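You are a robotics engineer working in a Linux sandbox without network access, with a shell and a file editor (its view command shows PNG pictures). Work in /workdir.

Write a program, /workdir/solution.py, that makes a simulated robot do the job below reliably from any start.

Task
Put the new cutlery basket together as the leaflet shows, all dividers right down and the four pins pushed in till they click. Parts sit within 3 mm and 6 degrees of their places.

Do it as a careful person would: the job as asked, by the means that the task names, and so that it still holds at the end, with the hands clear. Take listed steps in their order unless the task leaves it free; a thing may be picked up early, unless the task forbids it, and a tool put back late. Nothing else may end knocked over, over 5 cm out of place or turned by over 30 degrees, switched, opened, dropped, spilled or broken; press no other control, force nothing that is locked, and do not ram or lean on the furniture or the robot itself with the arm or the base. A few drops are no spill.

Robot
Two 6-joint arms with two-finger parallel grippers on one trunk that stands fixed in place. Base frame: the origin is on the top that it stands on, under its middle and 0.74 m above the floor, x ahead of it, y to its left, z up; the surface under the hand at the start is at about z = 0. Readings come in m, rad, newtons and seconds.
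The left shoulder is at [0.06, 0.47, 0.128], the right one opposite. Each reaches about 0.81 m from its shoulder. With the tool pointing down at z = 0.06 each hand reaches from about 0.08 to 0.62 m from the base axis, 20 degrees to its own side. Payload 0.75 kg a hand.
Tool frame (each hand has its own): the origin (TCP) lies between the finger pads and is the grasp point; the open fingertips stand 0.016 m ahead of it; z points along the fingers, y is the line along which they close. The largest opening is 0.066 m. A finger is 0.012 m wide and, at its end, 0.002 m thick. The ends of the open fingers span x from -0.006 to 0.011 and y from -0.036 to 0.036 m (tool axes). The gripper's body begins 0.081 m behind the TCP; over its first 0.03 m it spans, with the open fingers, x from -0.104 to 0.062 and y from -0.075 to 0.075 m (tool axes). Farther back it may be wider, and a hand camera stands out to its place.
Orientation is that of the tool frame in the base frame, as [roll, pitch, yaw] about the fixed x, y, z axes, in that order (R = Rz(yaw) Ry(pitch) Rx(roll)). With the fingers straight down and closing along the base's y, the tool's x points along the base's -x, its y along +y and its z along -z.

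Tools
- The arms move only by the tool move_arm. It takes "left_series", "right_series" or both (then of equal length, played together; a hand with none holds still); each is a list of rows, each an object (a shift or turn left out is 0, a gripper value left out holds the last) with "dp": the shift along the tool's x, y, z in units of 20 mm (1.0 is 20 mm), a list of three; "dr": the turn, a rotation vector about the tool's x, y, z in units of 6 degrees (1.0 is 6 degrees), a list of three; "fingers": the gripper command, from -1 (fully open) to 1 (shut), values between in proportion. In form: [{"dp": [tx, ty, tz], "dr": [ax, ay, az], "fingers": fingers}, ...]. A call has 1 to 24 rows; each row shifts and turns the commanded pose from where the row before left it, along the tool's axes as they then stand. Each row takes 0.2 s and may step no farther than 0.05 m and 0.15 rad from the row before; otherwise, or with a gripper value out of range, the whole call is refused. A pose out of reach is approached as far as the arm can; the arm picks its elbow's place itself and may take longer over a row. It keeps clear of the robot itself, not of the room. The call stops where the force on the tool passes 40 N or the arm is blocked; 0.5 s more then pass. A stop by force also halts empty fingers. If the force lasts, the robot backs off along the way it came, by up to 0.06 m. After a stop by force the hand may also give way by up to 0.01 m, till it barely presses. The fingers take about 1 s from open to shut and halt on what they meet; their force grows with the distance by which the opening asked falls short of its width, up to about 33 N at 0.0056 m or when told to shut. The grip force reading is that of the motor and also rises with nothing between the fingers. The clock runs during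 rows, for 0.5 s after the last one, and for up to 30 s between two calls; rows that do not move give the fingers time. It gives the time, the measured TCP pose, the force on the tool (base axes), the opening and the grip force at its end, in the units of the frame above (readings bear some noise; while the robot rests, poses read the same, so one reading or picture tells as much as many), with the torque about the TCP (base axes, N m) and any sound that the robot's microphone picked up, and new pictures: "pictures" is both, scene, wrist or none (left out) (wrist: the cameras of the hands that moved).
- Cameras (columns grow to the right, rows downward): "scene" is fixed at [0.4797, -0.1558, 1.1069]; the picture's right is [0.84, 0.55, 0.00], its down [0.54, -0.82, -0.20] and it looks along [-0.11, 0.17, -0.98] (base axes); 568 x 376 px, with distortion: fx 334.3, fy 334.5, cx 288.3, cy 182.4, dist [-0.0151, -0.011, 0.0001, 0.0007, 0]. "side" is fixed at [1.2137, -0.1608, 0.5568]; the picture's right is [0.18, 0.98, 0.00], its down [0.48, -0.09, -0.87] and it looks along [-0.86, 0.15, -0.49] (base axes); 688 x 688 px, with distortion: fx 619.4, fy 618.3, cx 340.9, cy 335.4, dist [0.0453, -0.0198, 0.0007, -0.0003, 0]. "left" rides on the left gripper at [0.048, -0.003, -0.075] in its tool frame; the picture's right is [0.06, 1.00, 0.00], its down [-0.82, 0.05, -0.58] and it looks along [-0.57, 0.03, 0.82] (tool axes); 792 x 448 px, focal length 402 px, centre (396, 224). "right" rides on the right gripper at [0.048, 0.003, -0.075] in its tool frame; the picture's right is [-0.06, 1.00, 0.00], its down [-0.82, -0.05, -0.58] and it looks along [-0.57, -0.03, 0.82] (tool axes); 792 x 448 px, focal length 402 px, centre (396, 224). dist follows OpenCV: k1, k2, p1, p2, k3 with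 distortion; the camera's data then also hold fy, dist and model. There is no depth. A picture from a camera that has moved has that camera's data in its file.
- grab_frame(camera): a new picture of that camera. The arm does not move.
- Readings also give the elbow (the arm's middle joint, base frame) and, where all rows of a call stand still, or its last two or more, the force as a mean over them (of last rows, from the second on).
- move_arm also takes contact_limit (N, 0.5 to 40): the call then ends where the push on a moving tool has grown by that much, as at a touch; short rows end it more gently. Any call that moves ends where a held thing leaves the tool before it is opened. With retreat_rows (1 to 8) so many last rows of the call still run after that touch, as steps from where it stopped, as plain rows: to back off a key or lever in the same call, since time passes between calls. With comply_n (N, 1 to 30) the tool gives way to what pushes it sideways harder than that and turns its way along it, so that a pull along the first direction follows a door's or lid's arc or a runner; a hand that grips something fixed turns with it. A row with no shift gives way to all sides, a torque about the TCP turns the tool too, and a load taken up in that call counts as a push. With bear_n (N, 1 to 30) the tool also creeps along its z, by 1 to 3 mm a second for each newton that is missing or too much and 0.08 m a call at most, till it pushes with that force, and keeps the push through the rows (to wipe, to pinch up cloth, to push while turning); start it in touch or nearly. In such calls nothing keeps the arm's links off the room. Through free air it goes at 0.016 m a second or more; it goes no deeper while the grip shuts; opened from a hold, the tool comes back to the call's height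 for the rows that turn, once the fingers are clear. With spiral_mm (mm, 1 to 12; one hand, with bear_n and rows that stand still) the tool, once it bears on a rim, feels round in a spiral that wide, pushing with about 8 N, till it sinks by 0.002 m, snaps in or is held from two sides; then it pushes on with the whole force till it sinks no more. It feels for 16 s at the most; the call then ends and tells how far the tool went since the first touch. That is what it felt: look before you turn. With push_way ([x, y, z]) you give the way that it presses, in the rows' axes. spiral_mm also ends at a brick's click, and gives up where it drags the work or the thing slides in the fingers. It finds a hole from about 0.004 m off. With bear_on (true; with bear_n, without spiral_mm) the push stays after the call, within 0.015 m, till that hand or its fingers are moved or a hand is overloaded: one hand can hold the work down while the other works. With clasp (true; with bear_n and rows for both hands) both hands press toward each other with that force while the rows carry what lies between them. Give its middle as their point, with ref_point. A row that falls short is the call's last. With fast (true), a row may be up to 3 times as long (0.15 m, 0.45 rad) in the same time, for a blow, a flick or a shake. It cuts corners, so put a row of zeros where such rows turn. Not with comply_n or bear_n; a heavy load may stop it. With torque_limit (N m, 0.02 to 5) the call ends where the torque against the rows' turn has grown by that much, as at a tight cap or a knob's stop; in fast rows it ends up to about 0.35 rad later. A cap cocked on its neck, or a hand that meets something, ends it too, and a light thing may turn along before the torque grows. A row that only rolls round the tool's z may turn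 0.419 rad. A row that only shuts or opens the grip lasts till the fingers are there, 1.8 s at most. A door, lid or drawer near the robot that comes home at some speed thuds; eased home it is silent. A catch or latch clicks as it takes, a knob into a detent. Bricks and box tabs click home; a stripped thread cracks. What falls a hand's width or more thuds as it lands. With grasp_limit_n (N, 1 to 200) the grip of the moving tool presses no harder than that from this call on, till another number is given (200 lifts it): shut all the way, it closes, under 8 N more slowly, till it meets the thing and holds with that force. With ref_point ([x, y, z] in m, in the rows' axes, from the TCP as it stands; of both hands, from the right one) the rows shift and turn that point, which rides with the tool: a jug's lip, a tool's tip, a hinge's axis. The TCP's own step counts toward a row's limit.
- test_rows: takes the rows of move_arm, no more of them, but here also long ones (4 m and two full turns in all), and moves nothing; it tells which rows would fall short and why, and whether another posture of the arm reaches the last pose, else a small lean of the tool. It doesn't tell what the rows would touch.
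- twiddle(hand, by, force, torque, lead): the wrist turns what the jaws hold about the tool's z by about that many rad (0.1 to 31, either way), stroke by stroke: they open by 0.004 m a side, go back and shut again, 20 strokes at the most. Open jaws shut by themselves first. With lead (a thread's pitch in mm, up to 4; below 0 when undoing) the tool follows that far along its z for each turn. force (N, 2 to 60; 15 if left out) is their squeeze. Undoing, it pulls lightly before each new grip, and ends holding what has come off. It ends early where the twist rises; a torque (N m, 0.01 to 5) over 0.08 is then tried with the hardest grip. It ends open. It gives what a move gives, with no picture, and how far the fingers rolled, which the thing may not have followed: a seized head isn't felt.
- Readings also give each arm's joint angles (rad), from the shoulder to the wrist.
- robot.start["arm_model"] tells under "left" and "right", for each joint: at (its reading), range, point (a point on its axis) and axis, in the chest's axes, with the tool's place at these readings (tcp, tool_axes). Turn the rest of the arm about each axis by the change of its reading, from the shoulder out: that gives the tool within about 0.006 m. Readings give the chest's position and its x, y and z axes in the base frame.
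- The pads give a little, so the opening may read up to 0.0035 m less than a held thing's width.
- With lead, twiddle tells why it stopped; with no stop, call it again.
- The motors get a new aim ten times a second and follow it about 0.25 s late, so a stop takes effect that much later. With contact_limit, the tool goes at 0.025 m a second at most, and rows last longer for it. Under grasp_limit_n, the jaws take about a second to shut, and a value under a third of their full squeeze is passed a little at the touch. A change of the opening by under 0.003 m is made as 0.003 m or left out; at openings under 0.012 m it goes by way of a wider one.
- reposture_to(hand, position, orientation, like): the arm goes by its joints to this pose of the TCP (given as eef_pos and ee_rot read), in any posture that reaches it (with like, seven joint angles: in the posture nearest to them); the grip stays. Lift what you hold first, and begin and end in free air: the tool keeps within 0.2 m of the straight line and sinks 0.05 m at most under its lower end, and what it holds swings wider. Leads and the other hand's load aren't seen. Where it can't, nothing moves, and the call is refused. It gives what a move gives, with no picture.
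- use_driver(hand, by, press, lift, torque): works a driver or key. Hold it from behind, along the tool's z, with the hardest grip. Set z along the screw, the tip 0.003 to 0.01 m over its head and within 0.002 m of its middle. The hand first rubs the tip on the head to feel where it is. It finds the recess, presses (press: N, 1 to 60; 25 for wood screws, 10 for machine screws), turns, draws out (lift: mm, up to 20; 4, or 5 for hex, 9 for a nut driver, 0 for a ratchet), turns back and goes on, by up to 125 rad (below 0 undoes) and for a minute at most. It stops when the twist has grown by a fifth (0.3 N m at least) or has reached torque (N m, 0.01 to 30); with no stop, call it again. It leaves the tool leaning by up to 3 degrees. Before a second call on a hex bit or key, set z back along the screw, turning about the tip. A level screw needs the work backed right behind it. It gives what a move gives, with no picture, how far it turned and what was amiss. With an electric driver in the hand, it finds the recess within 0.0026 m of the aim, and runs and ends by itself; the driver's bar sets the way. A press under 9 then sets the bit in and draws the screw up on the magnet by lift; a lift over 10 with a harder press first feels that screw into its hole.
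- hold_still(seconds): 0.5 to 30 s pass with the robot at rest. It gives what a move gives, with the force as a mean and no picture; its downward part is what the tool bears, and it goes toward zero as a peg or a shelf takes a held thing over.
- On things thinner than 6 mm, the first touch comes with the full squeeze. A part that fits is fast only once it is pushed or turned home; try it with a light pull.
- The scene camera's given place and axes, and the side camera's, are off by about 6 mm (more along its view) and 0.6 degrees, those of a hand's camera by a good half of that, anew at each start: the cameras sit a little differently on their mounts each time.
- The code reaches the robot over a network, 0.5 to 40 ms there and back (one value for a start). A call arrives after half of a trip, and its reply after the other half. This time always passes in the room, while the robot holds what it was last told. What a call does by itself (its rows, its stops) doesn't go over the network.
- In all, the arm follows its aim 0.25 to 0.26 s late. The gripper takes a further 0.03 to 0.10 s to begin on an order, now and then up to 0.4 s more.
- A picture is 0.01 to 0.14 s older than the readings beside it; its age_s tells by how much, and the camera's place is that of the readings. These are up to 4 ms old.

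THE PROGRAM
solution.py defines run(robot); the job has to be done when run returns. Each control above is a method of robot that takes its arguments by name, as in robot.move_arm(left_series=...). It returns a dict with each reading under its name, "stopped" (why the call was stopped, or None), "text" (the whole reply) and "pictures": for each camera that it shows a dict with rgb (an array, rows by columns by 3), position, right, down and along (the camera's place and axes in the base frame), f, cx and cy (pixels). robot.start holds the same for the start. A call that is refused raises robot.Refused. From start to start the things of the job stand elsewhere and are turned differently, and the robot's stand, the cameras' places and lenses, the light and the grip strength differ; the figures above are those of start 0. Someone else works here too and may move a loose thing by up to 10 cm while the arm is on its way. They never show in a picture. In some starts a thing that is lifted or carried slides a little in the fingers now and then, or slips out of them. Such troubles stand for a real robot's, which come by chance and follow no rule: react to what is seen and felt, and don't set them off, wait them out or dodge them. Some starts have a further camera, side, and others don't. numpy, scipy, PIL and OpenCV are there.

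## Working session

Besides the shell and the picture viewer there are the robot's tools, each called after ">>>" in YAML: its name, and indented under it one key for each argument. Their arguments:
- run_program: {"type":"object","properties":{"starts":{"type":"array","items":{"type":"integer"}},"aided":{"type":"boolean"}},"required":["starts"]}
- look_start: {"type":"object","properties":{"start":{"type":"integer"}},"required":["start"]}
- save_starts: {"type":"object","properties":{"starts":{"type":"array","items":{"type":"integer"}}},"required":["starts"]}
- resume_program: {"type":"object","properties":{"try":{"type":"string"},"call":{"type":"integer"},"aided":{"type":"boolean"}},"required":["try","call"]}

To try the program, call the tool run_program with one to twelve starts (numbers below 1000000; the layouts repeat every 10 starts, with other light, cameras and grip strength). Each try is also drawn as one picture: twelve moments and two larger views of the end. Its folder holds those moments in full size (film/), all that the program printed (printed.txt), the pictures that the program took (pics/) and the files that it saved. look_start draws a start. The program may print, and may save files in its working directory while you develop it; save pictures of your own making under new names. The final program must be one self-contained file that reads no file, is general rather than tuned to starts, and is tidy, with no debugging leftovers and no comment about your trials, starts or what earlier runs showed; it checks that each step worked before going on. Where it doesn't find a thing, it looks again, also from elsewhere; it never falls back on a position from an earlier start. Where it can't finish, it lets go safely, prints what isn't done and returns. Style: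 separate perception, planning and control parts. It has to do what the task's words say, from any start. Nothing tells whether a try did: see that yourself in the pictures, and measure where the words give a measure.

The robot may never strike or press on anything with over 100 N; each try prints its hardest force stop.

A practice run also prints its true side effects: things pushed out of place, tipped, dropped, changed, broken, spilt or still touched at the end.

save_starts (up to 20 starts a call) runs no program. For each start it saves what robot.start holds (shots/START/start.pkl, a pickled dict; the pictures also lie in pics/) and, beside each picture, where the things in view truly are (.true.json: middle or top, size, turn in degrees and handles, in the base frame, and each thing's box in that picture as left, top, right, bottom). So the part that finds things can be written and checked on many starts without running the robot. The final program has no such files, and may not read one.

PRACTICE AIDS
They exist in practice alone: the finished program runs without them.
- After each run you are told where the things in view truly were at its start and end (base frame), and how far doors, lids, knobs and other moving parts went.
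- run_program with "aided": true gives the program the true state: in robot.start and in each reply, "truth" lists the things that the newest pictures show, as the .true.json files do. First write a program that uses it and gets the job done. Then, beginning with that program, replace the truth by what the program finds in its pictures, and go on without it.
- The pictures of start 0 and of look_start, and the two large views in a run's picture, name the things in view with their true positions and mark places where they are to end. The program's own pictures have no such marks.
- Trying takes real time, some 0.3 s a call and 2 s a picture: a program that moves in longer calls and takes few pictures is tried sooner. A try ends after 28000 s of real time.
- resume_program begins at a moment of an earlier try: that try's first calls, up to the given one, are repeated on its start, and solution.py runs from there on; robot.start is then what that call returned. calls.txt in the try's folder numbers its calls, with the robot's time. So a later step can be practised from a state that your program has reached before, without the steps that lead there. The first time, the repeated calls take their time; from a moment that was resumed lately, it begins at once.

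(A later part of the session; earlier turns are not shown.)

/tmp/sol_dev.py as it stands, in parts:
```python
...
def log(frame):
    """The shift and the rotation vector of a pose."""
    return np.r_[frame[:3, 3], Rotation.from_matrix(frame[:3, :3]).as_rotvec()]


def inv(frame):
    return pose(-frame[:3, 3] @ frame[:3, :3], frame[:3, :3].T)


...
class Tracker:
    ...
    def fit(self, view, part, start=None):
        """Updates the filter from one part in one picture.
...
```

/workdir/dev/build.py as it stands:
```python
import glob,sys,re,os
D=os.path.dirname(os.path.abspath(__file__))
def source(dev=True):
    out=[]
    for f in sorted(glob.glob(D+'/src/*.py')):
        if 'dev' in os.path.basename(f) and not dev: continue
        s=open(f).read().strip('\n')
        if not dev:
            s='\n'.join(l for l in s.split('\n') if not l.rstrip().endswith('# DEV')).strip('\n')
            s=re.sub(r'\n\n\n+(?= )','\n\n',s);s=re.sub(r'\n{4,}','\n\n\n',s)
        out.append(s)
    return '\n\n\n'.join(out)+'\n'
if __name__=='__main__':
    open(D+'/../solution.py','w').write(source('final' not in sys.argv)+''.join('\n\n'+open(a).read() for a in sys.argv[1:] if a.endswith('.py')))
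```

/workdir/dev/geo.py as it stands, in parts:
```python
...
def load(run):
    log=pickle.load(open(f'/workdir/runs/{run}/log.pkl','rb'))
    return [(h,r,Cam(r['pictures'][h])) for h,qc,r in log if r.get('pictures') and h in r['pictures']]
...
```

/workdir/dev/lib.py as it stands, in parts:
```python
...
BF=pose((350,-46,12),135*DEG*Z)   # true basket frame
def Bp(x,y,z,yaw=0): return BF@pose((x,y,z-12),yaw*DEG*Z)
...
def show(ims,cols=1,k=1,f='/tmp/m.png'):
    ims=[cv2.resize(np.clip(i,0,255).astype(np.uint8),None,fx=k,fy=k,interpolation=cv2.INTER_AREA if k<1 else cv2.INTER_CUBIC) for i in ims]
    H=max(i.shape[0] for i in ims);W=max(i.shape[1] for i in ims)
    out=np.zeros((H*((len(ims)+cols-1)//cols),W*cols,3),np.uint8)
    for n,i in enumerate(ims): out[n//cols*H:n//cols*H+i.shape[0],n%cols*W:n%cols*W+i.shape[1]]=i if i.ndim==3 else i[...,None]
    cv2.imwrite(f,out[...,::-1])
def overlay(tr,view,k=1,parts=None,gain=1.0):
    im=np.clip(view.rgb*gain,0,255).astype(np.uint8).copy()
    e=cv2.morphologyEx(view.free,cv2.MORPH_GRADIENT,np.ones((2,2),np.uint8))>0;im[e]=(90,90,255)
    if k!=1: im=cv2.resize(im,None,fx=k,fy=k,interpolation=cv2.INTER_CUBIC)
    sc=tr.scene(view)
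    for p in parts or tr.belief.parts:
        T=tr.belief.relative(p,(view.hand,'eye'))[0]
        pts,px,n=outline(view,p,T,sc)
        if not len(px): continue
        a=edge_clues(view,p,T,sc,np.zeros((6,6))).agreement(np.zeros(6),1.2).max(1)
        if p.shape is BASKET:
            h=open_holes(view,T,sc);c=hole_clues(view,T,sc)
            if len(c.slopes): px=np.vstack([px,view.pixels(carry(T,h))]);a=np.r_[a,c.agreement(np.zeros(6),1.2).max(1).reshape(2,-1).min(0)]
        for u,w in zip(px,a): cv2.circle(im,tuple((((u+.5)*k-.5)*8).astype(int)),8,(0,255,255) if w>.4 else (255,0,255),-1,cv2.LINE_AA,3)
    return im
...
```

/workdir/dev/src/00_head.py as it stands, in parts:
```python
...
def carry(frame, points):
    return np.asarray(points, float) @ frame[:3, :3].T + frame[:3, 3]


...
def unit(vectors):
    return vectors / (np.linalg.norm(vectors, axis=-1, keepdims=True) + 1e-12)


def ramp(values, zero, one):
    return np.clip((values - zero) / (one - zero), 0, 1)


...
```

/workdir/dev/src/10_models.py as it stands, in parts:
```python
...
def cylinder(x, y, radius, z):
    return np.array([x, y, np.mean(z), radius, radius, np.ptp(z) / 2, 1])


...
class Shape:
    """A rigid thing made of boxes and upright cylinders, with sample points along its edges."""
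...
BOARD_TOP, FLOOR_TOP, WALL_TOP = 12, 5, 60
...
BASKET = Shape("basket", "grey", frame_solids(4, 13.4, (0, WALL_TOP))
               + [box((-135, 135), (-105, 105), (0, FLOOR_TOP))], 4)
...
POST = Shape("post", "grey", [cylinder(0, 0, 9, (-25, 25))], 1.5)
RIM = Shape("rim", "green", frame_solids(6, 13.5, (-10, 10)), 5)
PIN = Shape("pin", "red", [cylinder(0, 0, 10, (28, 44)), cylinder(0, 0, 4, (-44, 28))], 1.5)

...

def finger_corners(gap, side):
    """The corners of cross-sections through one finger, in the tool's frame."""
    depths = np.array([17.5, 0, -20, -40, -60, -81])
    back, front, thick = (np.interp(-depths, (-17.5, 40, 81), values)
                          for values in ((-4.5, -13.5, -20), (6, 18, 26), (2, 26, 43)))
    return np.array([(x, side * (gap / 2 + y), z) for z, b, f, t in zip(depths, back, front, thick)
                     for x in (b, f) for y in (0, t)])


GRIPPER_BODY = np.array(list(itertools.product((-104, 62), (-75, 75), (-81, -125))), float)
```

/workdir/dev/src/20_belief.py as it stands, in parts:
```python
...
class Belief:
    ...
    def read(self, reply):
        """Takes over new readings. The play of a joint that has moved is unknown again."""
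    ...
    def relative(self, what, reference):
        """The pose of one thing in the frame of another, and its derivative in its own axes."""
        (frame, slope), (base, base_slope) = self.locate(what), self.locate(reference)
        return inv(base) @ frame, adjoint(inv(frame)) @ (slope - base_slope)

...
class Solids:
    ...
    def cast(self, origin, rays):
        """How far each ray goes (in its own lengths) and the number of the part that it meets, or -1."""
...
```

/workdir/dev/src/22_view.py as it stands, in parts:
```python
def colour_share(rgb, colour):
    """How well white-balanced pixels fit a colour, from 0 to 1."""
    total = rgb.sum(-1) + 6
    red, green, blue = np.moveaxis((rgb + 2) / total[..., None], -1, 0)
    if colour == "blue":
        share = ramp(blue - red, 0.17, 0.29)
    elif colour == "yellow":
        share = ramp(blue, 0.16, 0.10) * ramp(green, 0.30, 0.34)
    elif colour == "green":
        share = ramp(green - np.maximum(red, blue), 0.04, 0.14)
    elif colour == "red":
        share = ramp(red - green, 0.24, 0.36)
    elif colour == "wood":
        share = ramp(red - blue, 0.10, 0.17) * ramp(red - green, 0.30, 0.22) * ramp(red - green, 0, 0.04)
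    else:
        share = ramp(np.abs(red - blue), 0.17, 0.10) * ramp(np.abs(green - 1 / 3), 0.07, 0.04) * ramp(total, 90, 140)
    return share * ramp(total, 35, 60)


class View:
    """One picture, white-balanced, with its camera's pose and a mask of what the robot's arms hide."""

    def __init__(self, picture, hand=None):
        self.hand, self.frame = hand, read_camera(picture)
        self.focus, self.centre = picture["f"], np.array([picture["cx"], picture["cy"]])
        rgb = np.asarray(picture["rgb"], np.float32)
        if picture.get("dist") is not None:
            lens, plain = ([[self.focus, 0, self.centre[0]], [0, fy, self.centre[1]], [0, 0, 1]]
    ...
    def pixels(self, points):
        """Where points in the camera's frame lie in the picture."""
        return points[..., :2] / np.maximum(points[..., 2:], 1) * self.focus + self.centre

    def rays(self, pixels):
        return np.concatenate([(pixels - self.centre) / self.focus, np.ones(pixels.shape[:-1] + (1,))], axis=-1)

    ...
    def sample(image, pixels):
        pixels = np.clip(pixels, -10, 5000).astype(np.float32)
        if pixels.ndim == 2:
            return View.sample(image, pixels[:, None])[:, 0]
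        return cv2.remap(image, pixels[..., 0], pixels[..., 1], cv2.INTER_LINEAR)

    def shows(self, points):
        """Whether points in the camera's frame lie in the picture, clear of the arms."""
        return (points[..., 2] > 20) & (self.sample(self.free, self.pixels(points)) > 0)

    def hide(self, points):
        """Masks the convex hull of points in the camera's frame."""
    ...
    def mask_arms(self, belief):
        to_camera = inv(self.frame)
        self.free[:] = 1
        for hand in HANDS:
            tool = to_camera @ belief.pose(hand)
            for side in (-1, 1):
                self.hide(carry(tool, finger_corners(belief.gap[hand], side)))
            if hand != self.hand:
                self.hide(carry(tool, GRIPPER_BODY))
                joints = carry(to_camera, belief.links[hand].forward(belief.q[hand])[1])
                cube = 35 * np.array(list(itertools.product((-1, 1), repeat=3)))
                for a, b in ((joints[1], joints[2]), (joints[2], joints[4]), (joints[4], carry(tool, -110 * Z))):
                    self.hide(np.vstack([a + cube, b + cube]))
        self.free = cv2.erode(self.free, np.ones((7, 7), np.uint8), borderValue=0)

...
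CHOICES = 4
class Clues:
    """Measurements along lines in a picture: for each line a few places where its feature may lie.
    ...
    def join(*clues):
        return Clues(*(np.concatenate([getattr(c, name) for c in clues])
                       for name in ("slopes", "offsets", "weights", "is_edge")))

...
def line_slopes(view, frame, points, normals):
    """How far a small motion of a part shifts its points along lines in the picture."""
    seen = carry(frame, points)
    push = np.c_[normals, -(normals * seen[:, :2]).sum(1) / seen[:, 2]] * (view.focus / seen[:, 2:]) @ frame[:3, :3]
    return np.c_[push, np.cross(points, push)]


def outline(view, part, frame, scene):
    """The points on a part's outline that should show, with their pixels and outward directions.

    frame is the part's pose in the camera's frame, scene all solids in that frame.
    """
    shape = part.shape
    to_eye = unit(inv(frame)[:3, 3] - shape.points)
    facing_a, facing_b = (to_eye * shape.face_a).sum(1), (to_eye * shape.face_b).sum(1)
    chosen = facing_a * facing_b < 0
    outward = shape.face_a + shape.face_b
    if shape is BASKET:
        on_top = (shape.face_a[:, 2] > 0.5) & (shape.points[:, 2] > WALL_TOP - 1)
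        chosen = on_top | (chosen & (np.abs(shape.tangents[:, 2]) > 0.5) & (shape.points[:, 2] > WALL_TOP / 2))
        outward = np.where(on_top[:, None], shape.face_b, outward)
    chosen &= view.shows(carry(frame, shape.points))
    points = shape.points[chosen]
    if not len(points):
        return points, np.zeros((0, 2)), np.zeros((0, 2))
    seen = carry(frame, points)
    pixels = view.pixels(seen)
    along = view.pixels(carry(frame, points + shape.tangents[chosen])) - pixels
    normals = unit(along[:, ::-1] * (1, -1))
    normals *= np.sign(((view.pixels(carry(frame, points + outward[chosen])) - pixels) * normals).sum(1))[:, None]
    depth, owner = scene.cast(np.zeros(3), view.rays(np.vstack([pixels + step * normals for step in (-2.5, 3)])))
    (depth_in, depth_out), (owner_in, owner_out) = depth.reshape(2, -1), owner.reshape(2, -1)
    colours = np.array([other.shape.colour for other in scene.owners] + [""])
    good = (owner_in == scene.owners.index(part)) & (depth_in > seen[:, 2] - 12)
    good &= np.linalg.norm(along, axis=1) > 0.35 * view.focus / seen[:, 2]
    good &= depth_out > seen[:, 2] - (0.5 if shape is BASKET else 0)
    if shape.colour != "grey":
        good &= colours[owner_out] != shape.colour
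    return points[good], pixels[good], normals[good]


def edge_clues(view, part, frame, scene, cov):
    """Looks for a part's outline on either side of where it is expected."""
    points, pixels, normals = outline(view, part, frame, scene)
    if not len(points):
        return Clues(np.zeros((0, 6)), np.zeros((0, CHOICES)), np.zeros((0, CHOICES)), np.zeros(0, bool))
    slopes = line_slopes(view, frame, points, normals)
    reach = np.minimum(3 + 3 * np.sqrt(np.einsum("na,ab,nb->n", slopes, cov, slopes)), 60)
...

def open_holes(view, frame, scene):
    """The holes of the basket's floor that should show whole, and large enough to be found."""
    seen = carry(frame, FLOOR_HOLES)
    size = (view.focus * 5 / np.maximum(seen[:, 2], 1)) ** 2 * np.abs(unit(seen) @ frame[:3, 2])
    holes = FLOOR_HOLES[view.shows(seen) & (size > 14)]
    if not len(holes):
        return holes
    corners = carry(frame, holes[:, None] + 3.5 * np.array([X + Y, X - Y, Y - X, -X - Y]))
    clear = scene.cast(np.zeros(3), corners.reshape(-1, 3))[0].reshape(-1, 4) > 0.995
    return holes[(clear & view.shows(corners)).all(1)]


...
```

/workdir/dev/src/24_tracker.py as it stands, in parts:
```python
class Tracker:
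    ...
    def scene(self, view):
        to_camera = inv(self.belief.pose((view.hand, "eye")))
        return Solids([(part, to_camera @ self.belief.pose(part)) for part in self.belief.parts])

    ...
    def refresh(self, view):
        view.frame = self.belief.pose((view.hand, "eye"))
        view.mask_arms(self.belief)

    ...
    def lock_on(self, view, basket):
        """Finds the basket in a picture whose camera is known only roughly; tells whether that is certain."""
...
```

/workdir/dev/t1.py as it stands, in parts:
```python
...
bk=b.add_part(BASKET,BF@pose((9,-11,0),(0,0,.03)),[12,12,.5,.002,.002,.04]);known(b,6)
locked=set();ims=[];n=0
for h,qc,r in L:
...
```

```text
('right', 'offset') [ 1.8   2.59 -6.42  6.05 31.57 11.05] [ 1.04  5.96 10.03  1.19  2.45  6.16]
('right', 'give') [ 0.    0.28 -0.48  0.01  0.13 -0.  ] [3.   0.43 2.4  2.99 2.92 3.  ]
('right', 'lash') [ 0.    0.05 -0.08  0.47 -0.25 -0.  ] [5.   4.9  4.92 1.53 1.48 5.  ]
('right', 'play') [ 0.01  0.03 -0.   -0.    0.    0.  ] [1.56 1.57 1.54 2.53 2.05 2.53]
('right', 'eye') [-0.23  1.27 -1.9   4.61 -0.25  1.11] [0.3  0.36 0.48 0.   0.   0.  ]
```

```bash
cd /workdir/dev
python3 -c "
from lib import *
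I=pickle.load(open('/tmp/ims.pkl','rb'));show([I[i] for i in (9,13,26,34,44,30)],2)"
```

```text
(no output)
```

View /tmp/m.png

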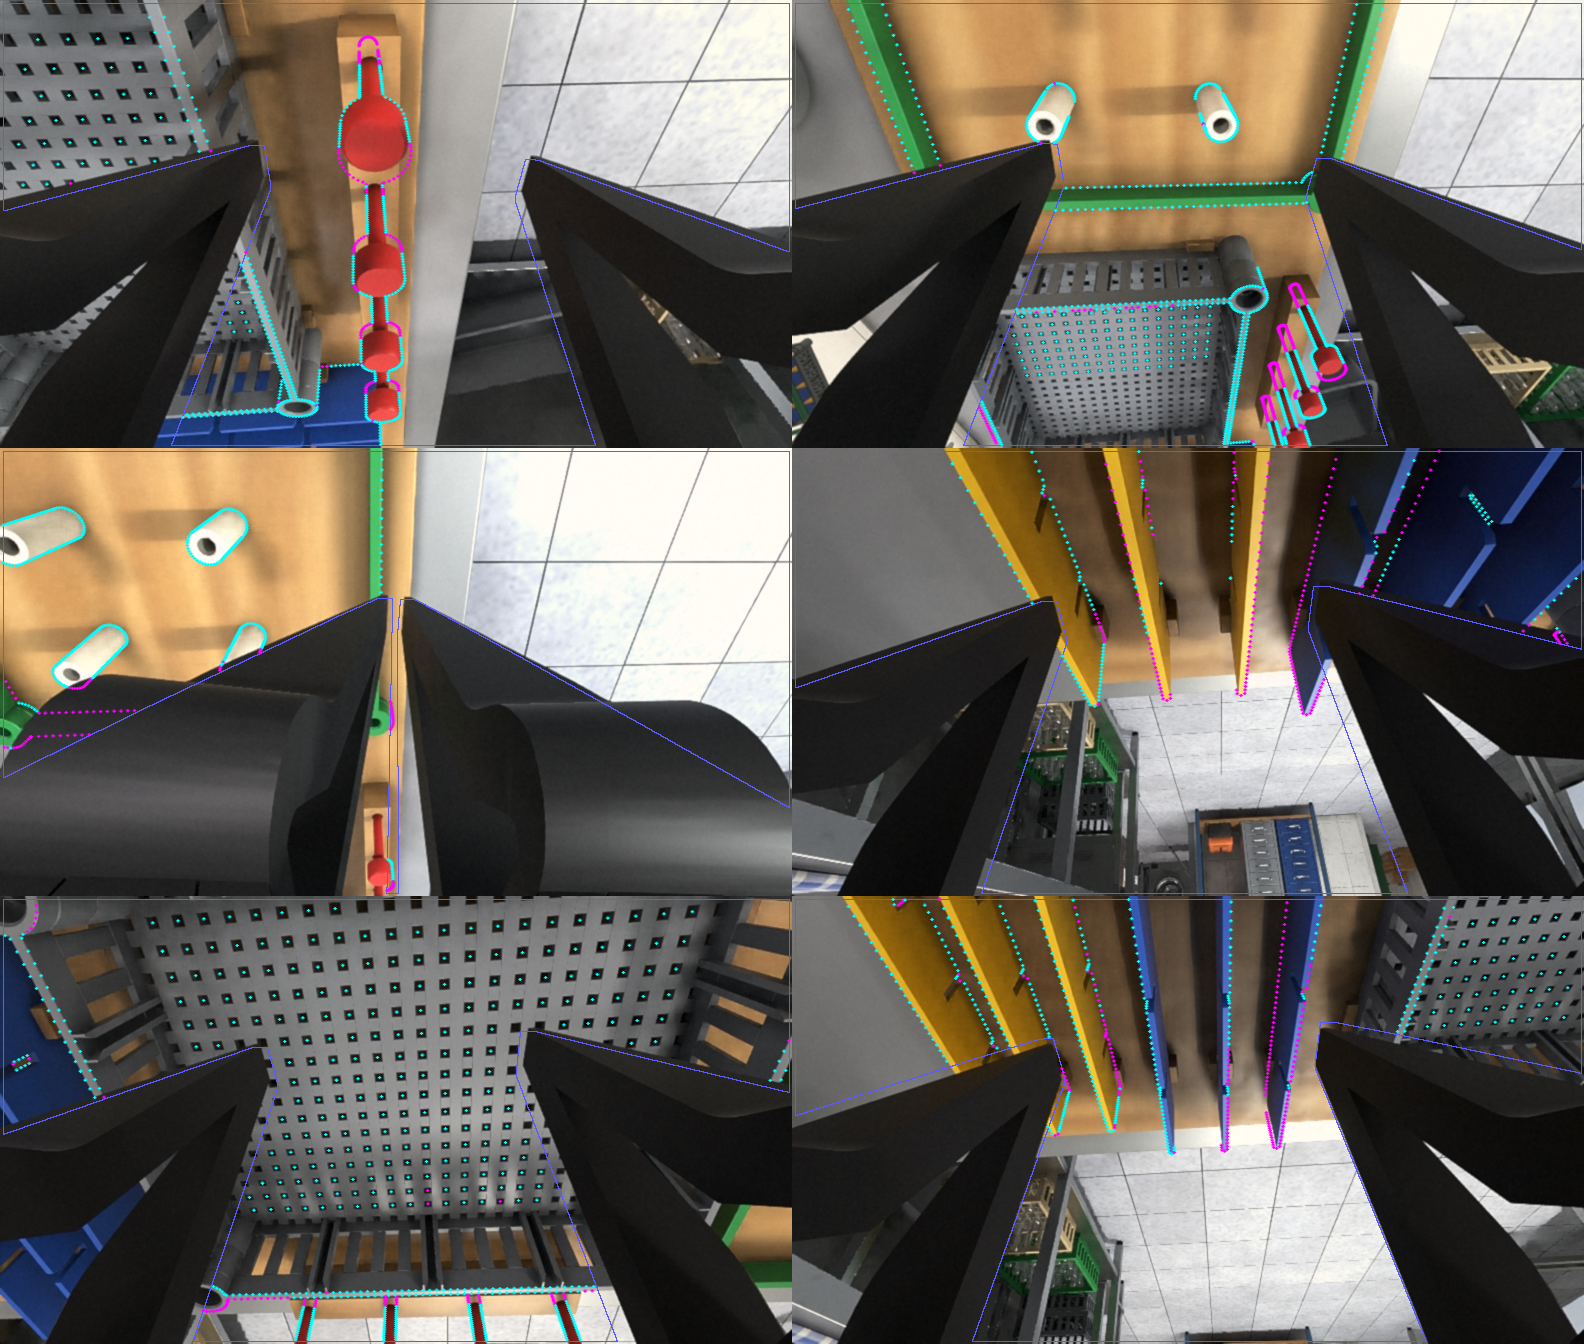

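```bash
cd /workdir/dev; python3 -c "
from lib import *
L=pickle.load(open('/workdir/runs/003_start1/log.pkl','rb'))
V=[View(r['pictures'][h],h) for h,qc,r in L if r.get('pictures') and h in r['pictures']]
v=V[34]
for row,a,b in ((150,432,470),(200,492,532),(60,490,545)):
  print(row);print(' '.join('%d,%d,%d'%tuple(p) for p in v.rgb[row,a:b:2]))
ims=[]
for i in (34,30,9):
  v=V[i];m=np.zeros_like(v.rgb)
  for c,col in dict(blue=(0,0,255),yellow=(255,255,0),green=(0,255,0),red=(255,0,0),wood=(120,70,0),grey=(110,110,110)).items(): m+=colour_share(v.rgb,c)[...,None]*np.array(col,np.float32)
  ims+=[v.rgb,m]
show(ims,2)"
```

```text
150
32,19,7 32,20,7 31,19,5 61,43,19 78,54,18 86,58,16 98,64,14 124,83,24 131,87,22 136,90,21 144,101,21 248,216,119 251,227,126 251,227,126 255,230,131 224,195,120 157,136,109 156,139,122 156,137,122
200
221,205,181 213,197,174 212,195,173 105,94,88 46,42,49 48,46,55 49,47,58 50,48,59 50,48,61 49,48,61 48,47,58 48,47,59 47,48,60 44,44,58 47,48,62 47,48,63 46,48,64 46,49,66 48,51,72 40,49,78
60
121,104,88 117,101,85 110,93,78 99,84,69 78,66,52 62,50,39 50,37,27 39,26,15 37,24,13 37,25,14 35,23,12 33,21,11 32,21,11 32,20,11 34,23,13 33,22,13 33,21,13 30,20,10 24,13,5 23,13,8 18,10,4 14,8,4 18,14,8 20,18,10 21,19,11 21,20,11 21,20,11 23,21,13
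```

View /tmp/m.png

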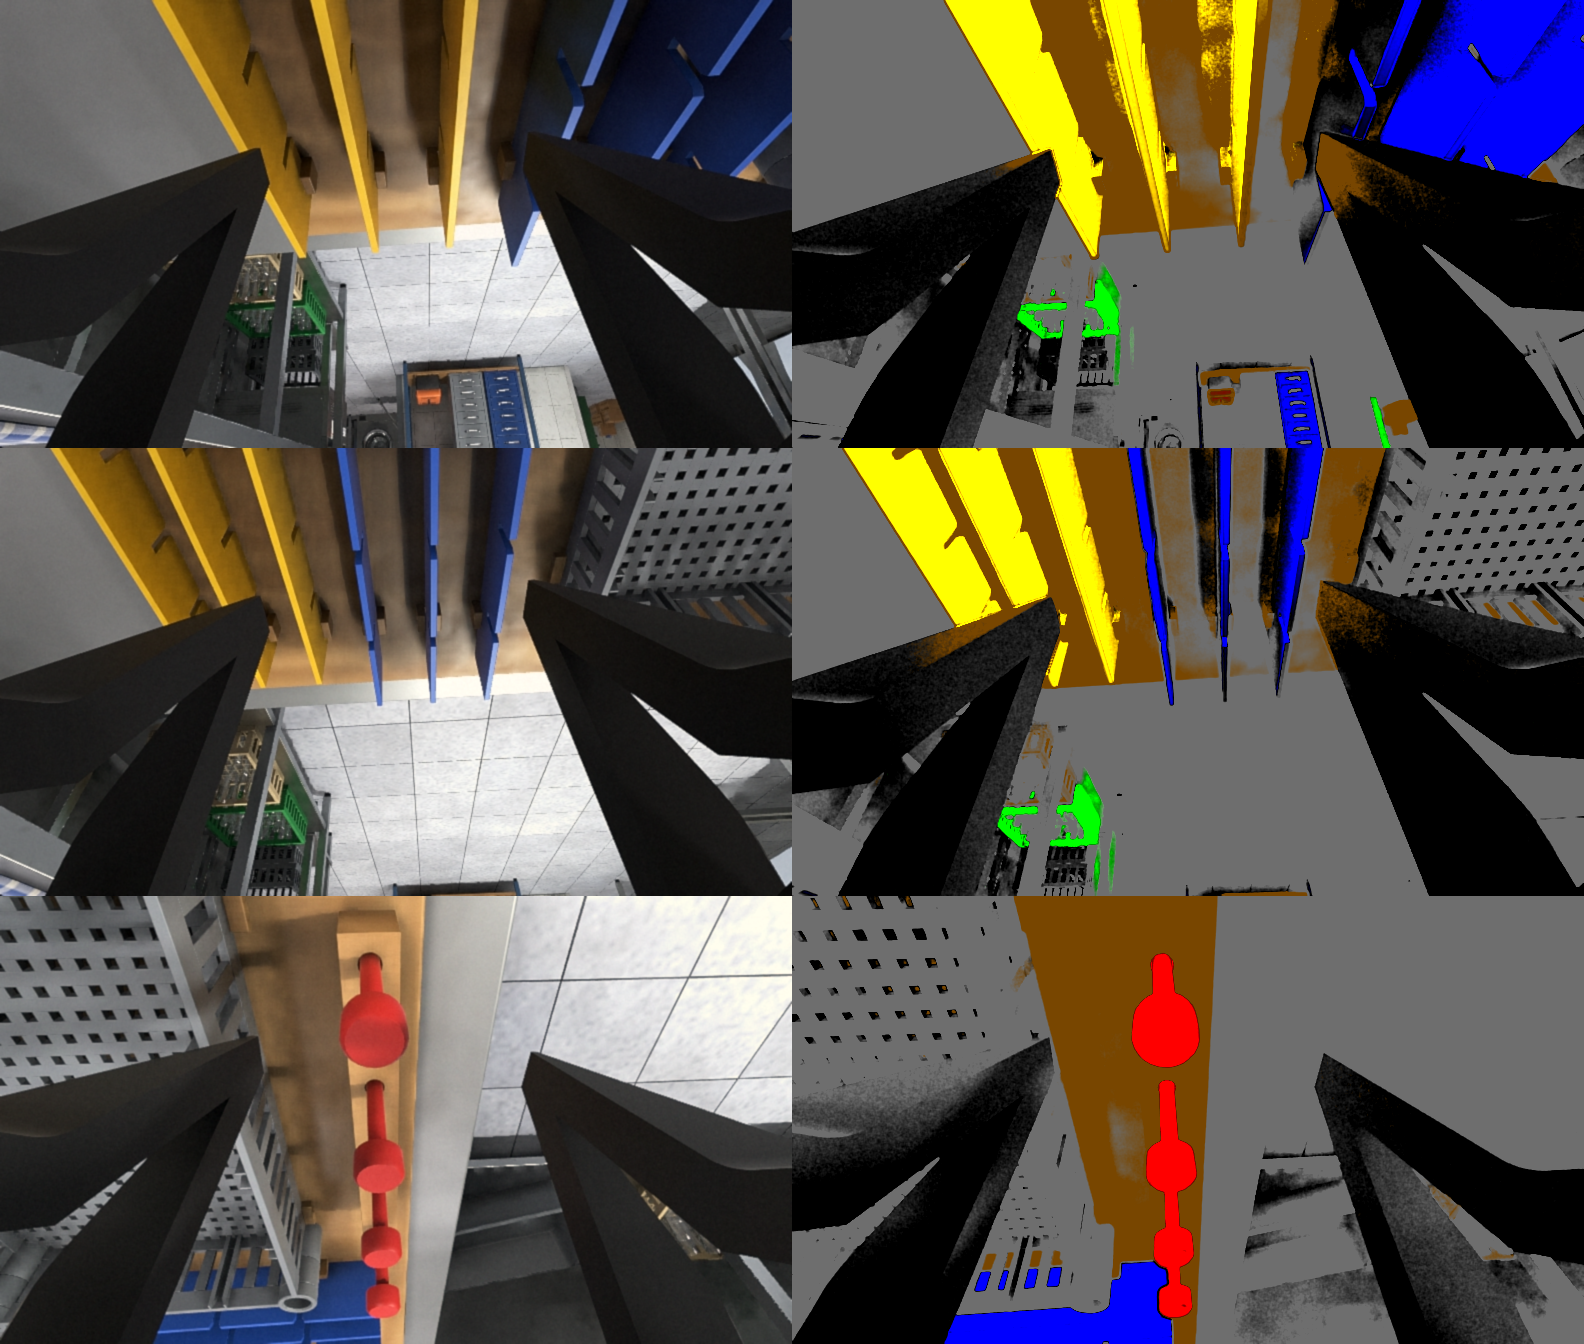

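```bash
cd /workdir/dev; cat >> t1.py <<'E'
E
python3 - <<'E'
from lib import *
exec(open('t1.py').read().split('locked=set()')[0].split('\n',1)[1])
locked=set();V=[]
for h,qc,r in L:
    b.read(r)
    if not r.get('pictures') or h not in r['pictures']: continue
    v=View(r['pictures'][h],h)
    if h not in locked: tr.lock_on(v,bk);locked.add(h)
    tr.refresh(v)
    for p in b.parts[:-4]: tr.fit(v,p)
    v.frame=BF@b.relative((h,'eye'),bk)[0];V.append(v)
pickle.dump(V,open('/tmp/V.pkl','wb'))
C=[]
for i,v in enumerate(V):
    for x in (-90,-30,30,90):
        c=Bp(x,-165,92)[:3,3];s=carry(inv(v.frame),c[None])
        if v.shows(s)[0]:
            d=v.frame[:3,3]-c;C.append((np.linalg.norm(d),np.degrees(np.arcsin(unit(d)[2])),i,x))
C=[c for c in C if c[0]<190];C.sort(key=lambda c:c[1]);ims=[]
for dist,el,i,x in C[:4]+C[-2:]+sorted(C)[:2]:
    v=V[i];c=Bp(x,-165,92)[:3,3];d=unit(c-v.frame[:3,3]);r=unit(np.cross(d,Z));u=np.cross(r,d)
    a,bb=np.meshgrid(np.arange(-16,16,1/12),np.arange(18,-22,-1/12))
    im=v.sample(v.rgb,v.pixels(carry(inv(v.frame),c+a[...,None]*r+bb[...,None]*u))).clip(0,255).astype(np.uint8).copy()
    for rad,z in ((10,84),(10,100),(8,100)):
        t=np.linspace(0,2*np.pi,60);P=Bp(x,-165,z)[:3,3]+np.c_[np.cos(t),np.sin(t),0*t]*rad
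        w=P-v.frame[:3,3];P=v.frame[:3,3]+w*(dist/(w@d))[:,None]-c
        for p in P: cv2.circle(im,(int((p@r+16)*12),int((18-p@u)*12)),1,(0,255,255),-1)
    cv2.putText(im,'%d d%d el%d'%(i,dist,el),(5,20),0,.6,(0,0,0),2);ims.append(im)
show(ims,4)
E
```

```text
lock [(337, (-2, 3)), (139, (-2, 4)), (136, (-1, 3))]
lock [(219, (-1, 0)), (95, (-1, -1)), (93, (-1, -2))]
```

View /tmp/m.png

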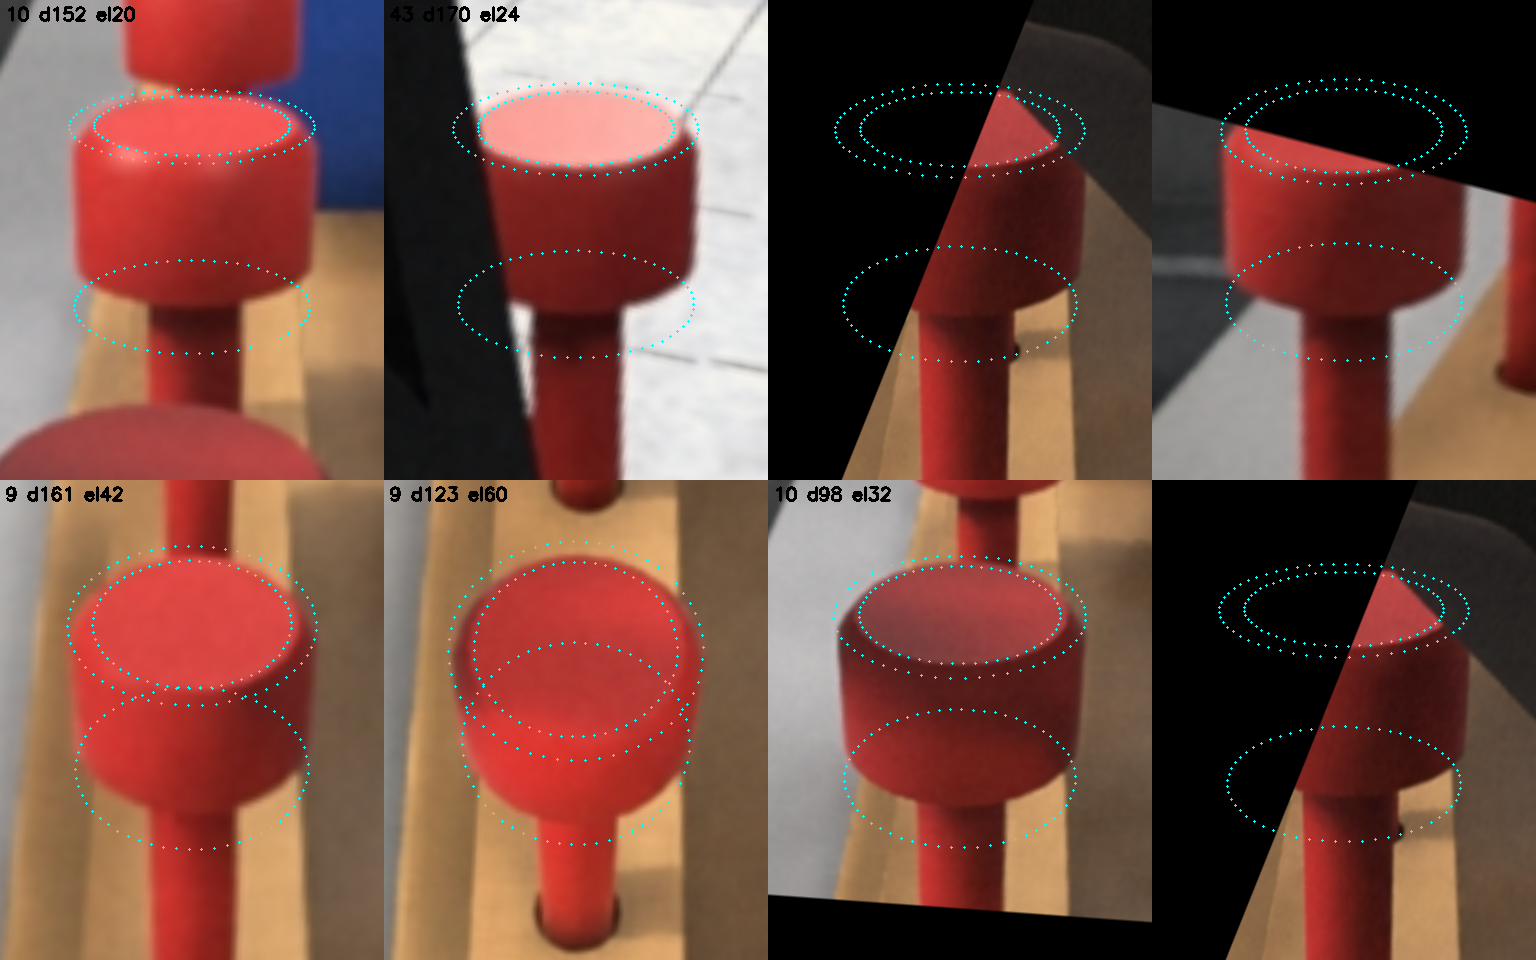

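```bash
cd /workdir/dev; python3 - <<'E'
import re
p='src/10_models.py';s=open(p).read()
s=s.replace('''PIN = Shape("pin", "red", [cylinder(0, 0, 10, (28, 44)), cylinder(0, 0, 4, (-44, 28))], 1.5)''',
'''PIN = Shape("pin", "red", [cylinder(0, 0, 8.4, (42.3, 44)), cylinder(0, 0, 10, (32, 42.3)),
                           cylinder(0, 0, 3.8, (-44, 32))], 1.5)''')
s=s.replace('''def finger_corners(gap, side):
    """The corners of cross-sections through one finger, in the tool's frame."""
    depths = np.array([17.5, 0, -20, -40, -60, -81])
    back, front, thick = (np.interp(-depths, (-17.5, 40, 81), values)
                          for values in ((-4.5, -13.5, -20), (6, 18, 26), (2, 26, 43)))
    return np.array([(x, side * (gap / 2 + y), z) for z, b, f, t in zip(depths, back, front, thick)
                     for x in (b, f) for y in (0, t)])


GRIPPER_BODY = np.array(list(itertools.product((-104, 62), (-75, 75), (-81, -125))), float)''',
'''def block(x, y, z):
    return np.array(list(itertools.product(x, y, z)), float)


def finger_hulls(gap):
    """Corner points of the convex pieces of both fingers, in the tool's frame."""
    blade = np.vstack([block((-4.5, 6), (-0.3, 2), [17.5]), block((-20, 26), (-0.3, 43), [-81])])
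    root = block((-25, 31), (5, 50), (-81, -51))
    return [(piece + Y * gap / 2) * (1, side, 1) for side in (-1, 1) for piece in (blade, root)]


GRIPPER_BODY = block((-104, 62), (-75, 75), (-81, -125))''')
open(p,'w').write(s)
p='src/22_view.py';s=open(p).read()
a=s.index('def colour_share');b=s.index('class View')
s=s[:a]+'''TINTS = {"blue": (-1, 0, 1), "yellow": (-1.2, 2.2, -1), "green": (-0.6, 1.2, -0.6), "red": (1, -1.6, 0.6)}


def tint(rgb, colour):
    """How strongly white-balanced pixels lean to a colour; wood and grey give about 0, the kit's parts over 0.15."""
    total = rgb.sum(-1) + 25
    if colour == "grey":
        return (0.3 - np.ptp(rgb, axis=-1) / total * 1.2) * ramp(total, 90, 150)
    if colour == "red":
        return rgb @ np.float32(TINTS[colour]) / total * (rgb[..., 0] > rgb[..., 2]) - 0.03
    return rgb @ np.float32(TINTS[colour]) / total


def colour_share(rgb, colour):
    """How surely white-balanced pixels have a colour, from 0 to 1."""
    red, green, blue = np.moveaxis(rgb / (rgb.sum(-1, keepdims=True) + 25), -1, 0)
    if colour == "wood":
        return ramp(red - blue, 0.08, 0.14) * ramp(red - green, 0.28, 0.2) * ramp(red - green, 0, 0.04)
    if colour == "yellow":
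        return ramp(tint(rgb, colour), 0.06, 0.12) * (red > green)
    return ramp(tint(rgb, colour), *{"blue": (0.12, 0.22), "green": (0.08, 0.16)}.get(colour, (0.12, 0.2)))


'''+s[b:]
s=s.replace('''            for side in (-1, 1):
                self.hide(carry(tool, finger_corners(belief.gap[hand], side)))''','''            for piece in finger_hulls(belief.gap[hand]):
                self.hide(carry(tool, piece))''')
s=s.replace('''cube = 35 * np.array(list(itertools.product((-1, 1), repeat=3)))''','''cube = block(*[(-35, 35)] * 3)''')
a=s.index('def outline');b=s.index('def open_holes')
s=s[:a]+'''def outline(view, part, frame, scene):
    """The edge points of a part that should show: points, pixels, outward directions, and which are creases.

    frame is the part's pose in the camera's frame, scene all solids in that frame. A crease is an
    edge of a top face that is seen against the part's own colour.
    """
    shape = part.shape
    to_eye = unit(inv(frame)[:3, 3] - shape.points)
    facing_a, facing_b = (to_eye * shape.face_a).sum(1), (to_eye * shape.face_b).sum(1)
    on_top = (shape.face_a[:, 2] > 0.5) & (shape.points[:, 2] > shape.half[2] - 0.5) & (facing_a > 0.2)
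    on_top &= not shape.is_round
    chosen = (facing_a * facing_b < 0) | on_top
    if shape is BASKET:
        chosen &= shape.points[:, 2] > WALL_TOP / 2
    if shape is PIN and part.parent is None:
        chosen &= shape.points[:, 2] > -8  # the rest stands in its holder
    chosen &= view.shows(carry(frame, shape.points))
    points, on_top = shape.points[chosen], on_top[chosen]
    if not len(points):
        return points, np.zeros((0, 2)), np.zeros((0, 2)), on_top
    outward = shape.face_b[chosen] + shape.face_a[chosen] * ~on_top[:, None]
    seen = carry(frame, points)
    pixels = view.pixels(seen)
    along = view.pixels(carry(frame, points + shape.tangents[chosen])) - pixels
    normals = unit(along[:, ::-1] * (1, -1))
    across = ((view.pixels(carry(frame, points + outward)) - pixels) * normals).sum(1)
    normals *= np.sign(across)[:, None]
    depth, owner = scene.cast(np.zeros(3), view.rays(np.vstack([pixels + step * normals for step in (-2.5, 3)])))
    (depth_in, depth_out), (owner_in, owner_out) = depth.reshape(2, -1), owner.reshape(2, -1)
    crease = np.array([other.shape.colour for other in scene.owners] + [""])[owner_out] == shape.colour
    good = (owner_in == scene.owners.index(part)) & (depth_in > seen[:, 2] - 12)
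    good &= np.linalg.norm(along, axis=1) > 0.35 * view.focus / seen[:, 2]
    good &= depth_out > seen[:, 2] - 1.5
    good &= ~crease | (on_top & (np.abs(across) > 0.7)) | (shape is POST)
    return points[good], pixels[good], normals[good], crease[good]


def edge_clues(view, part, frame, scene, cov):
    """Looks for a part's edges on either side of where they are expected."""
    points, pixels, normals, crease = outline(view, part, frame, scene)
    if not len(points):
        return Clues(np.zeros((0, 6)), np.zeros((0, CHOICES)), np.zeros((0, CHOICES)), np.zeros(0, bool))
    slopes = line_slopes(view, frame, points, normals)
    reach = np.minimum(3 + 3 * np.sqrt(np.einsum("na,ab,nb->n", slopes, cov, slopes)), 60)
    steps = np.arange(-np.ceil(reach.max()) - 3, np.ceil(reach.max()) + 3.1, 0.5)
    path = pixels[:, None] + steps[:, None] * normals[:, None]
    profile, free = view.sample(view.rgb, path), view.sample(view.free, path)
    change = np.linalg.norm(profile[:, 7:-3] - profile[:, 3:-7], axis=2)
    before, peak, after = change[:, :-2], change[:, 1:-1], change[:, 2:]
    inner, outer, steps = profile[:, 2:-10], profile[:, 10:-2], steps[6:-6]
    inside, outside = (tint(side, part.shape.colour) for side in (inner, outer))
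    brighter = ramp(inner.sum(2) / (outer.sum(2) + 1), 1, 1.1)
    stands_out = ramp(inside - outside, 0.01, 0.06)
    if part.shape.colour == "grey":
        weights = ramp(inside, 0.08, 0.16) * np.maximum(np.maximum(stands_out, brighter), 0.4)
    else:
        weights = ramp(inside, 0, 0.06) * np.where(crease[:, None], brighter, np.maximum(stands_out, 0.5 * brighter))
    weights *= ramp(peak / (inner.sum(2) + 30), 0.012, 0.05) * (peak >= 0.6 * cv2.dilate(peak, np.ones((1, 9), np.uint8)))
    weights *= (peak >= before) & (peak > after) & (np.abs(steps) < reach[:, None]) & (free[:, 6:-6] > 0)
    offsets = steps + 0.25 * np.clip((before - after) / (before - 2 * peak + after - 1e-6), -2, 2)
    best = np.argsort(-weights * np.sqrt(peak), axis=1)[:, :CHOICES]
    return Clues(slopes, np.take_along_axis(offsets, best, 1), np.take_along_axis(weights, best, 1),
                 np.ones(len(points), bool))


'''+s[b:]
open(p,'w').write(s)
p='lib.py';s=open(p).read();s=s.replace('pts,px,n=outline','pts,px,n,_=outline');open(p,'w').write(s)
E
python3 t1.py | cut -c1-150 | awk 'NR>26 || NR%3==0' | head -52; python3 -c "
from lib import *
I=pickle.load(open('/tmp/ims.pkl','rb'));show([I[i] for i in (10,26,34,41)],2)"
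```

```text
1 l 0.3s [-0.8  1.9 -1.6] [-0.05 -0.2  -0.06] sd [1.8 2.5 2.4] ba9 lo8 lo7 lo8 sh8 sh9 sh9 pi9 pi9
4 l 0.1s [-0.  -0.5 -0.1] [-0.11  0.07  0.22] sd [0.5 0.5 0.5] ba8 po5 ri8 pi9 pi9
7 l 0.1s [-0.2 -1.1 -0.9] [ 0.23  0.14 -0.4 ] sd [0.9 1.2 1.3] ba8 lo6 ri0 pi7
10 l 0.2s [-0.  -0.4 -0.8] [ 0.12 -0.14 -0.29] sd [0.4 1.1 0.7] ba9 lo8 sh9 pi9 pi9 pi8 pi8
13 l 0.2s [ 0.7 -0.5  0.7] [ 0.13 -0.    0.08] sd [0.6 0.6 0.8] ba9 po9 po9 ri0 pi9 pi9 pi9 pi9
16 l 0.1s [-0.2 -0.8  0.2] [ 0.02  0.13 -0.22] sd [0.8 0.8 0.6] ba5 po9 ri1
19 l 0.1s [ 0.3  0.1 -0.3] [ 0.04 -0.08  0.06] sd [0.8 0.8 0.7] ba8 ri2
22 l 0.2s [0.1 0.2 0.2] [-0.02 -0.08  0.14] sd [0.7 0.6 0.8] ba9 po9 ri1 pi9 pi9 pi9
25 l 0.1s [-0.1  0.  -0. ] [0.04 0.02 0.01] sd [0.2 0.2 0.2] po6 po9 po9 po9 ri0 pi9
26 l 0.1s [-0. -0. -0.] [0.03 0.02 0.01] sd [0.2 0.2 0.2] po8 po9 po9 po9 ri0 pi9
27 l 0.1s [-0.1  0.  -0. ] [-0.01 -0.02 -0.02] sd [0.3 0.2 0.2] po9 po9 po9 po9 ri0
28 l 0.1s [ 0.2 -0.1 -0.2] [-0.08 -0.04 -0.03] sd [0.2 0.2 0.2] ba9 po9 po9 ri1 pi9
lock [(198, (-1, 0)), (96, (-1, -1)), (91, (-1, -2))]
29 r 0.5s [4.9 1.6 0. ] [1.33 0.7  1.08] sd [ 9.9  9.3 12.6] ba9 lo8 lo8 lo9 sh9 sh8 sh8 ri7 pi9
30 r 0.2s [-2.3  2.  -1.6] [-0.03  0.1  -0.03] sd [1.9 2.8 4. ] ba9 lo8 lo9 lo9 sh8 sh8 sh9
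31 r 0.2s [ 0.4  0.4 -0.1] [ 0.14 -0.11 -0.05] sd [1.1 1.1 1. ] ba9 lo7 lo9 lo8 sh8 sh7
32 r 0.2s [-4.4 -1.9 -0.9] [0.18 0.04 0.17] sd [1.3 1.8 1.9] ba9 lo8 lo8 lo5 po9 po7 ri4 pi8 pi8 pi8 pi8
33 r 0.2s [ 0.7 -0.3 -1. ] [0.17 0.3  0.05] sd [1.3 1.2 1.2] lo7 lo7 lo8 sh8 sh9 sh9
34 r 0.1s [-0.4 -1.4 -1.2] [ 0.16 -0.23 -0.09] sd [1.  0.7 0.6] lo7 lo8 lo6 sh8 sh9 sh8
35 r 0.1s [-0.8 -0.1 -0.3] [ 0.04 -0.19 -0.11] sd [0.9 1.  0.7] lo2 sh7 sh8 sh9
36 r 0.2s [0.4 0.7 1.2] [0.03 0.01 0.08] sd [0.8 0.7 0.7] ba8 lo8 lo9 lo8 sh7 sh7 sh7 pi9
37 r 0.2s [0.2 2.6 1.5] [-0.08  0.21 -0.01] sd [0.9 0.7 0.7] ba9 lo8 ri8 pi9 pi9 pi9 pi9
38 r 0.1s [0.1 1.1 0.3] [-0.2  -0.02  0.01] sd [0.7 0.8 0.8] ba9 pi9 pi9 pi9
39 r 0.1s [-2.1 -0.3 -1.3] [ 0.14 -0.07 -0.11] sd [0.6 0.7 0.9] ba9 po6 ri1
40 r 0.1s [ 0.7 -0.  -0.7] [ 0.11  0.38 -0.09] sd [0.5 0.6 0.7] ba9 lo9
41 r 0.1s [ 0.3 -0.8  1. ] [0.06 0.01 0.12] sd [0.7 0.7 0.7] ba8 lo7 lo6 lo4
42 r 0.1s [-0.5 -0.3  0.2] [-0.05  0.01 -0.08] sd [0.4 0.4 0.5] ba8 lo8 lo9 lo9 sh8
43 r 0.1s [-0.5  0.6  0.2] [-0.19 -0.11 -0.01] sd [0.7 1.1 0.6] ba8 lo8 lo8 lo9 pi8 pi7
44 r 0.1s [-0.   0.7  0.4] [-0.01  0.02  0.09] sd [0.8 0.6 0.8] ba9 lo7 pi9 pi9 pi9 pi9
45 r 0.1s [ 0.1  0.1 -0. ] [ 0.05 -0.01  0.  ] sd [0.2 0.3 0.3] ba9 lo8 pi9 pi9 pi9
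46 r 0.1s [-0. -0. -0.] [ 0.08 -0.    0.  ] sd [0.2 0.1 0.1] ba9 lo7 pi9
47 r 0.1s [-0.   0.1 -0. ] [-0.    0.01  0.01] sd [0.1 0.1 0. ] ba9 lo8
48 r 0.1s [ 0.2  0.2 -0.1] [-0.07  0.03  0.01] sd [0.1 0.2 0.2] ba9 lo8
49 r 0.1s [ 0.1 -0.  -0.1] [ 0.05 -0.03 -0.08] sd [0.1 0.3 0.3] ba9 lo8 pi9 pi9 pi9 pi9
basket [ 0.  0. 12. -0. -0.  0.]
long divider [-190.03  -30.02   36.91   -0.04   -0.01   89.99]
long divider [-232.09  -30.05   36.9     0.02    0.11   89.97]
long divider [-274.14  -29.97   36.79    0.08    0.22   90.  ]
short divider [-316.21  -29.96   36.88   -0.01    0.19   89.98]
short divider [-358.24  -30.01   36.95    0.12    0.29   89.99]
short divider [-400.13  -29.88   37.05    0.28    0.31   89.92]
post [260.01 -77.36  37.06   0.2   -0.09   0.05]
post [260.34  17.37  37.3    0.27   0.12   0.22]
post [336.05 -77.21  37.17   0.17   0.02  -1.05]
post [336.05  17.14  37.83   0.41   0.08  -0.16]
rim [300.22 -34.83  20.94  -0.63  -1.    89.95]
pin [ -90.19 -164.95   56.42   -0.04    0.2    -0.11]
pin [ -30.13 -164.95   56.44    0.02    0.12   -0.06]
pin [  29.88 -164.96   56.4     0.11    0.14    0.1 ]
pin [  89.85 -164.97   56.38    0.22    0.05   -0.1 ]
[ 6.71  3.24 11.99  0.09  0.03  0.09]
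('left', 'offset') [ 22.41  10.6    0.44 -76.72  39.98   4.42] [1.17 5.24 7.69 1.57 1.43 6.13]
```

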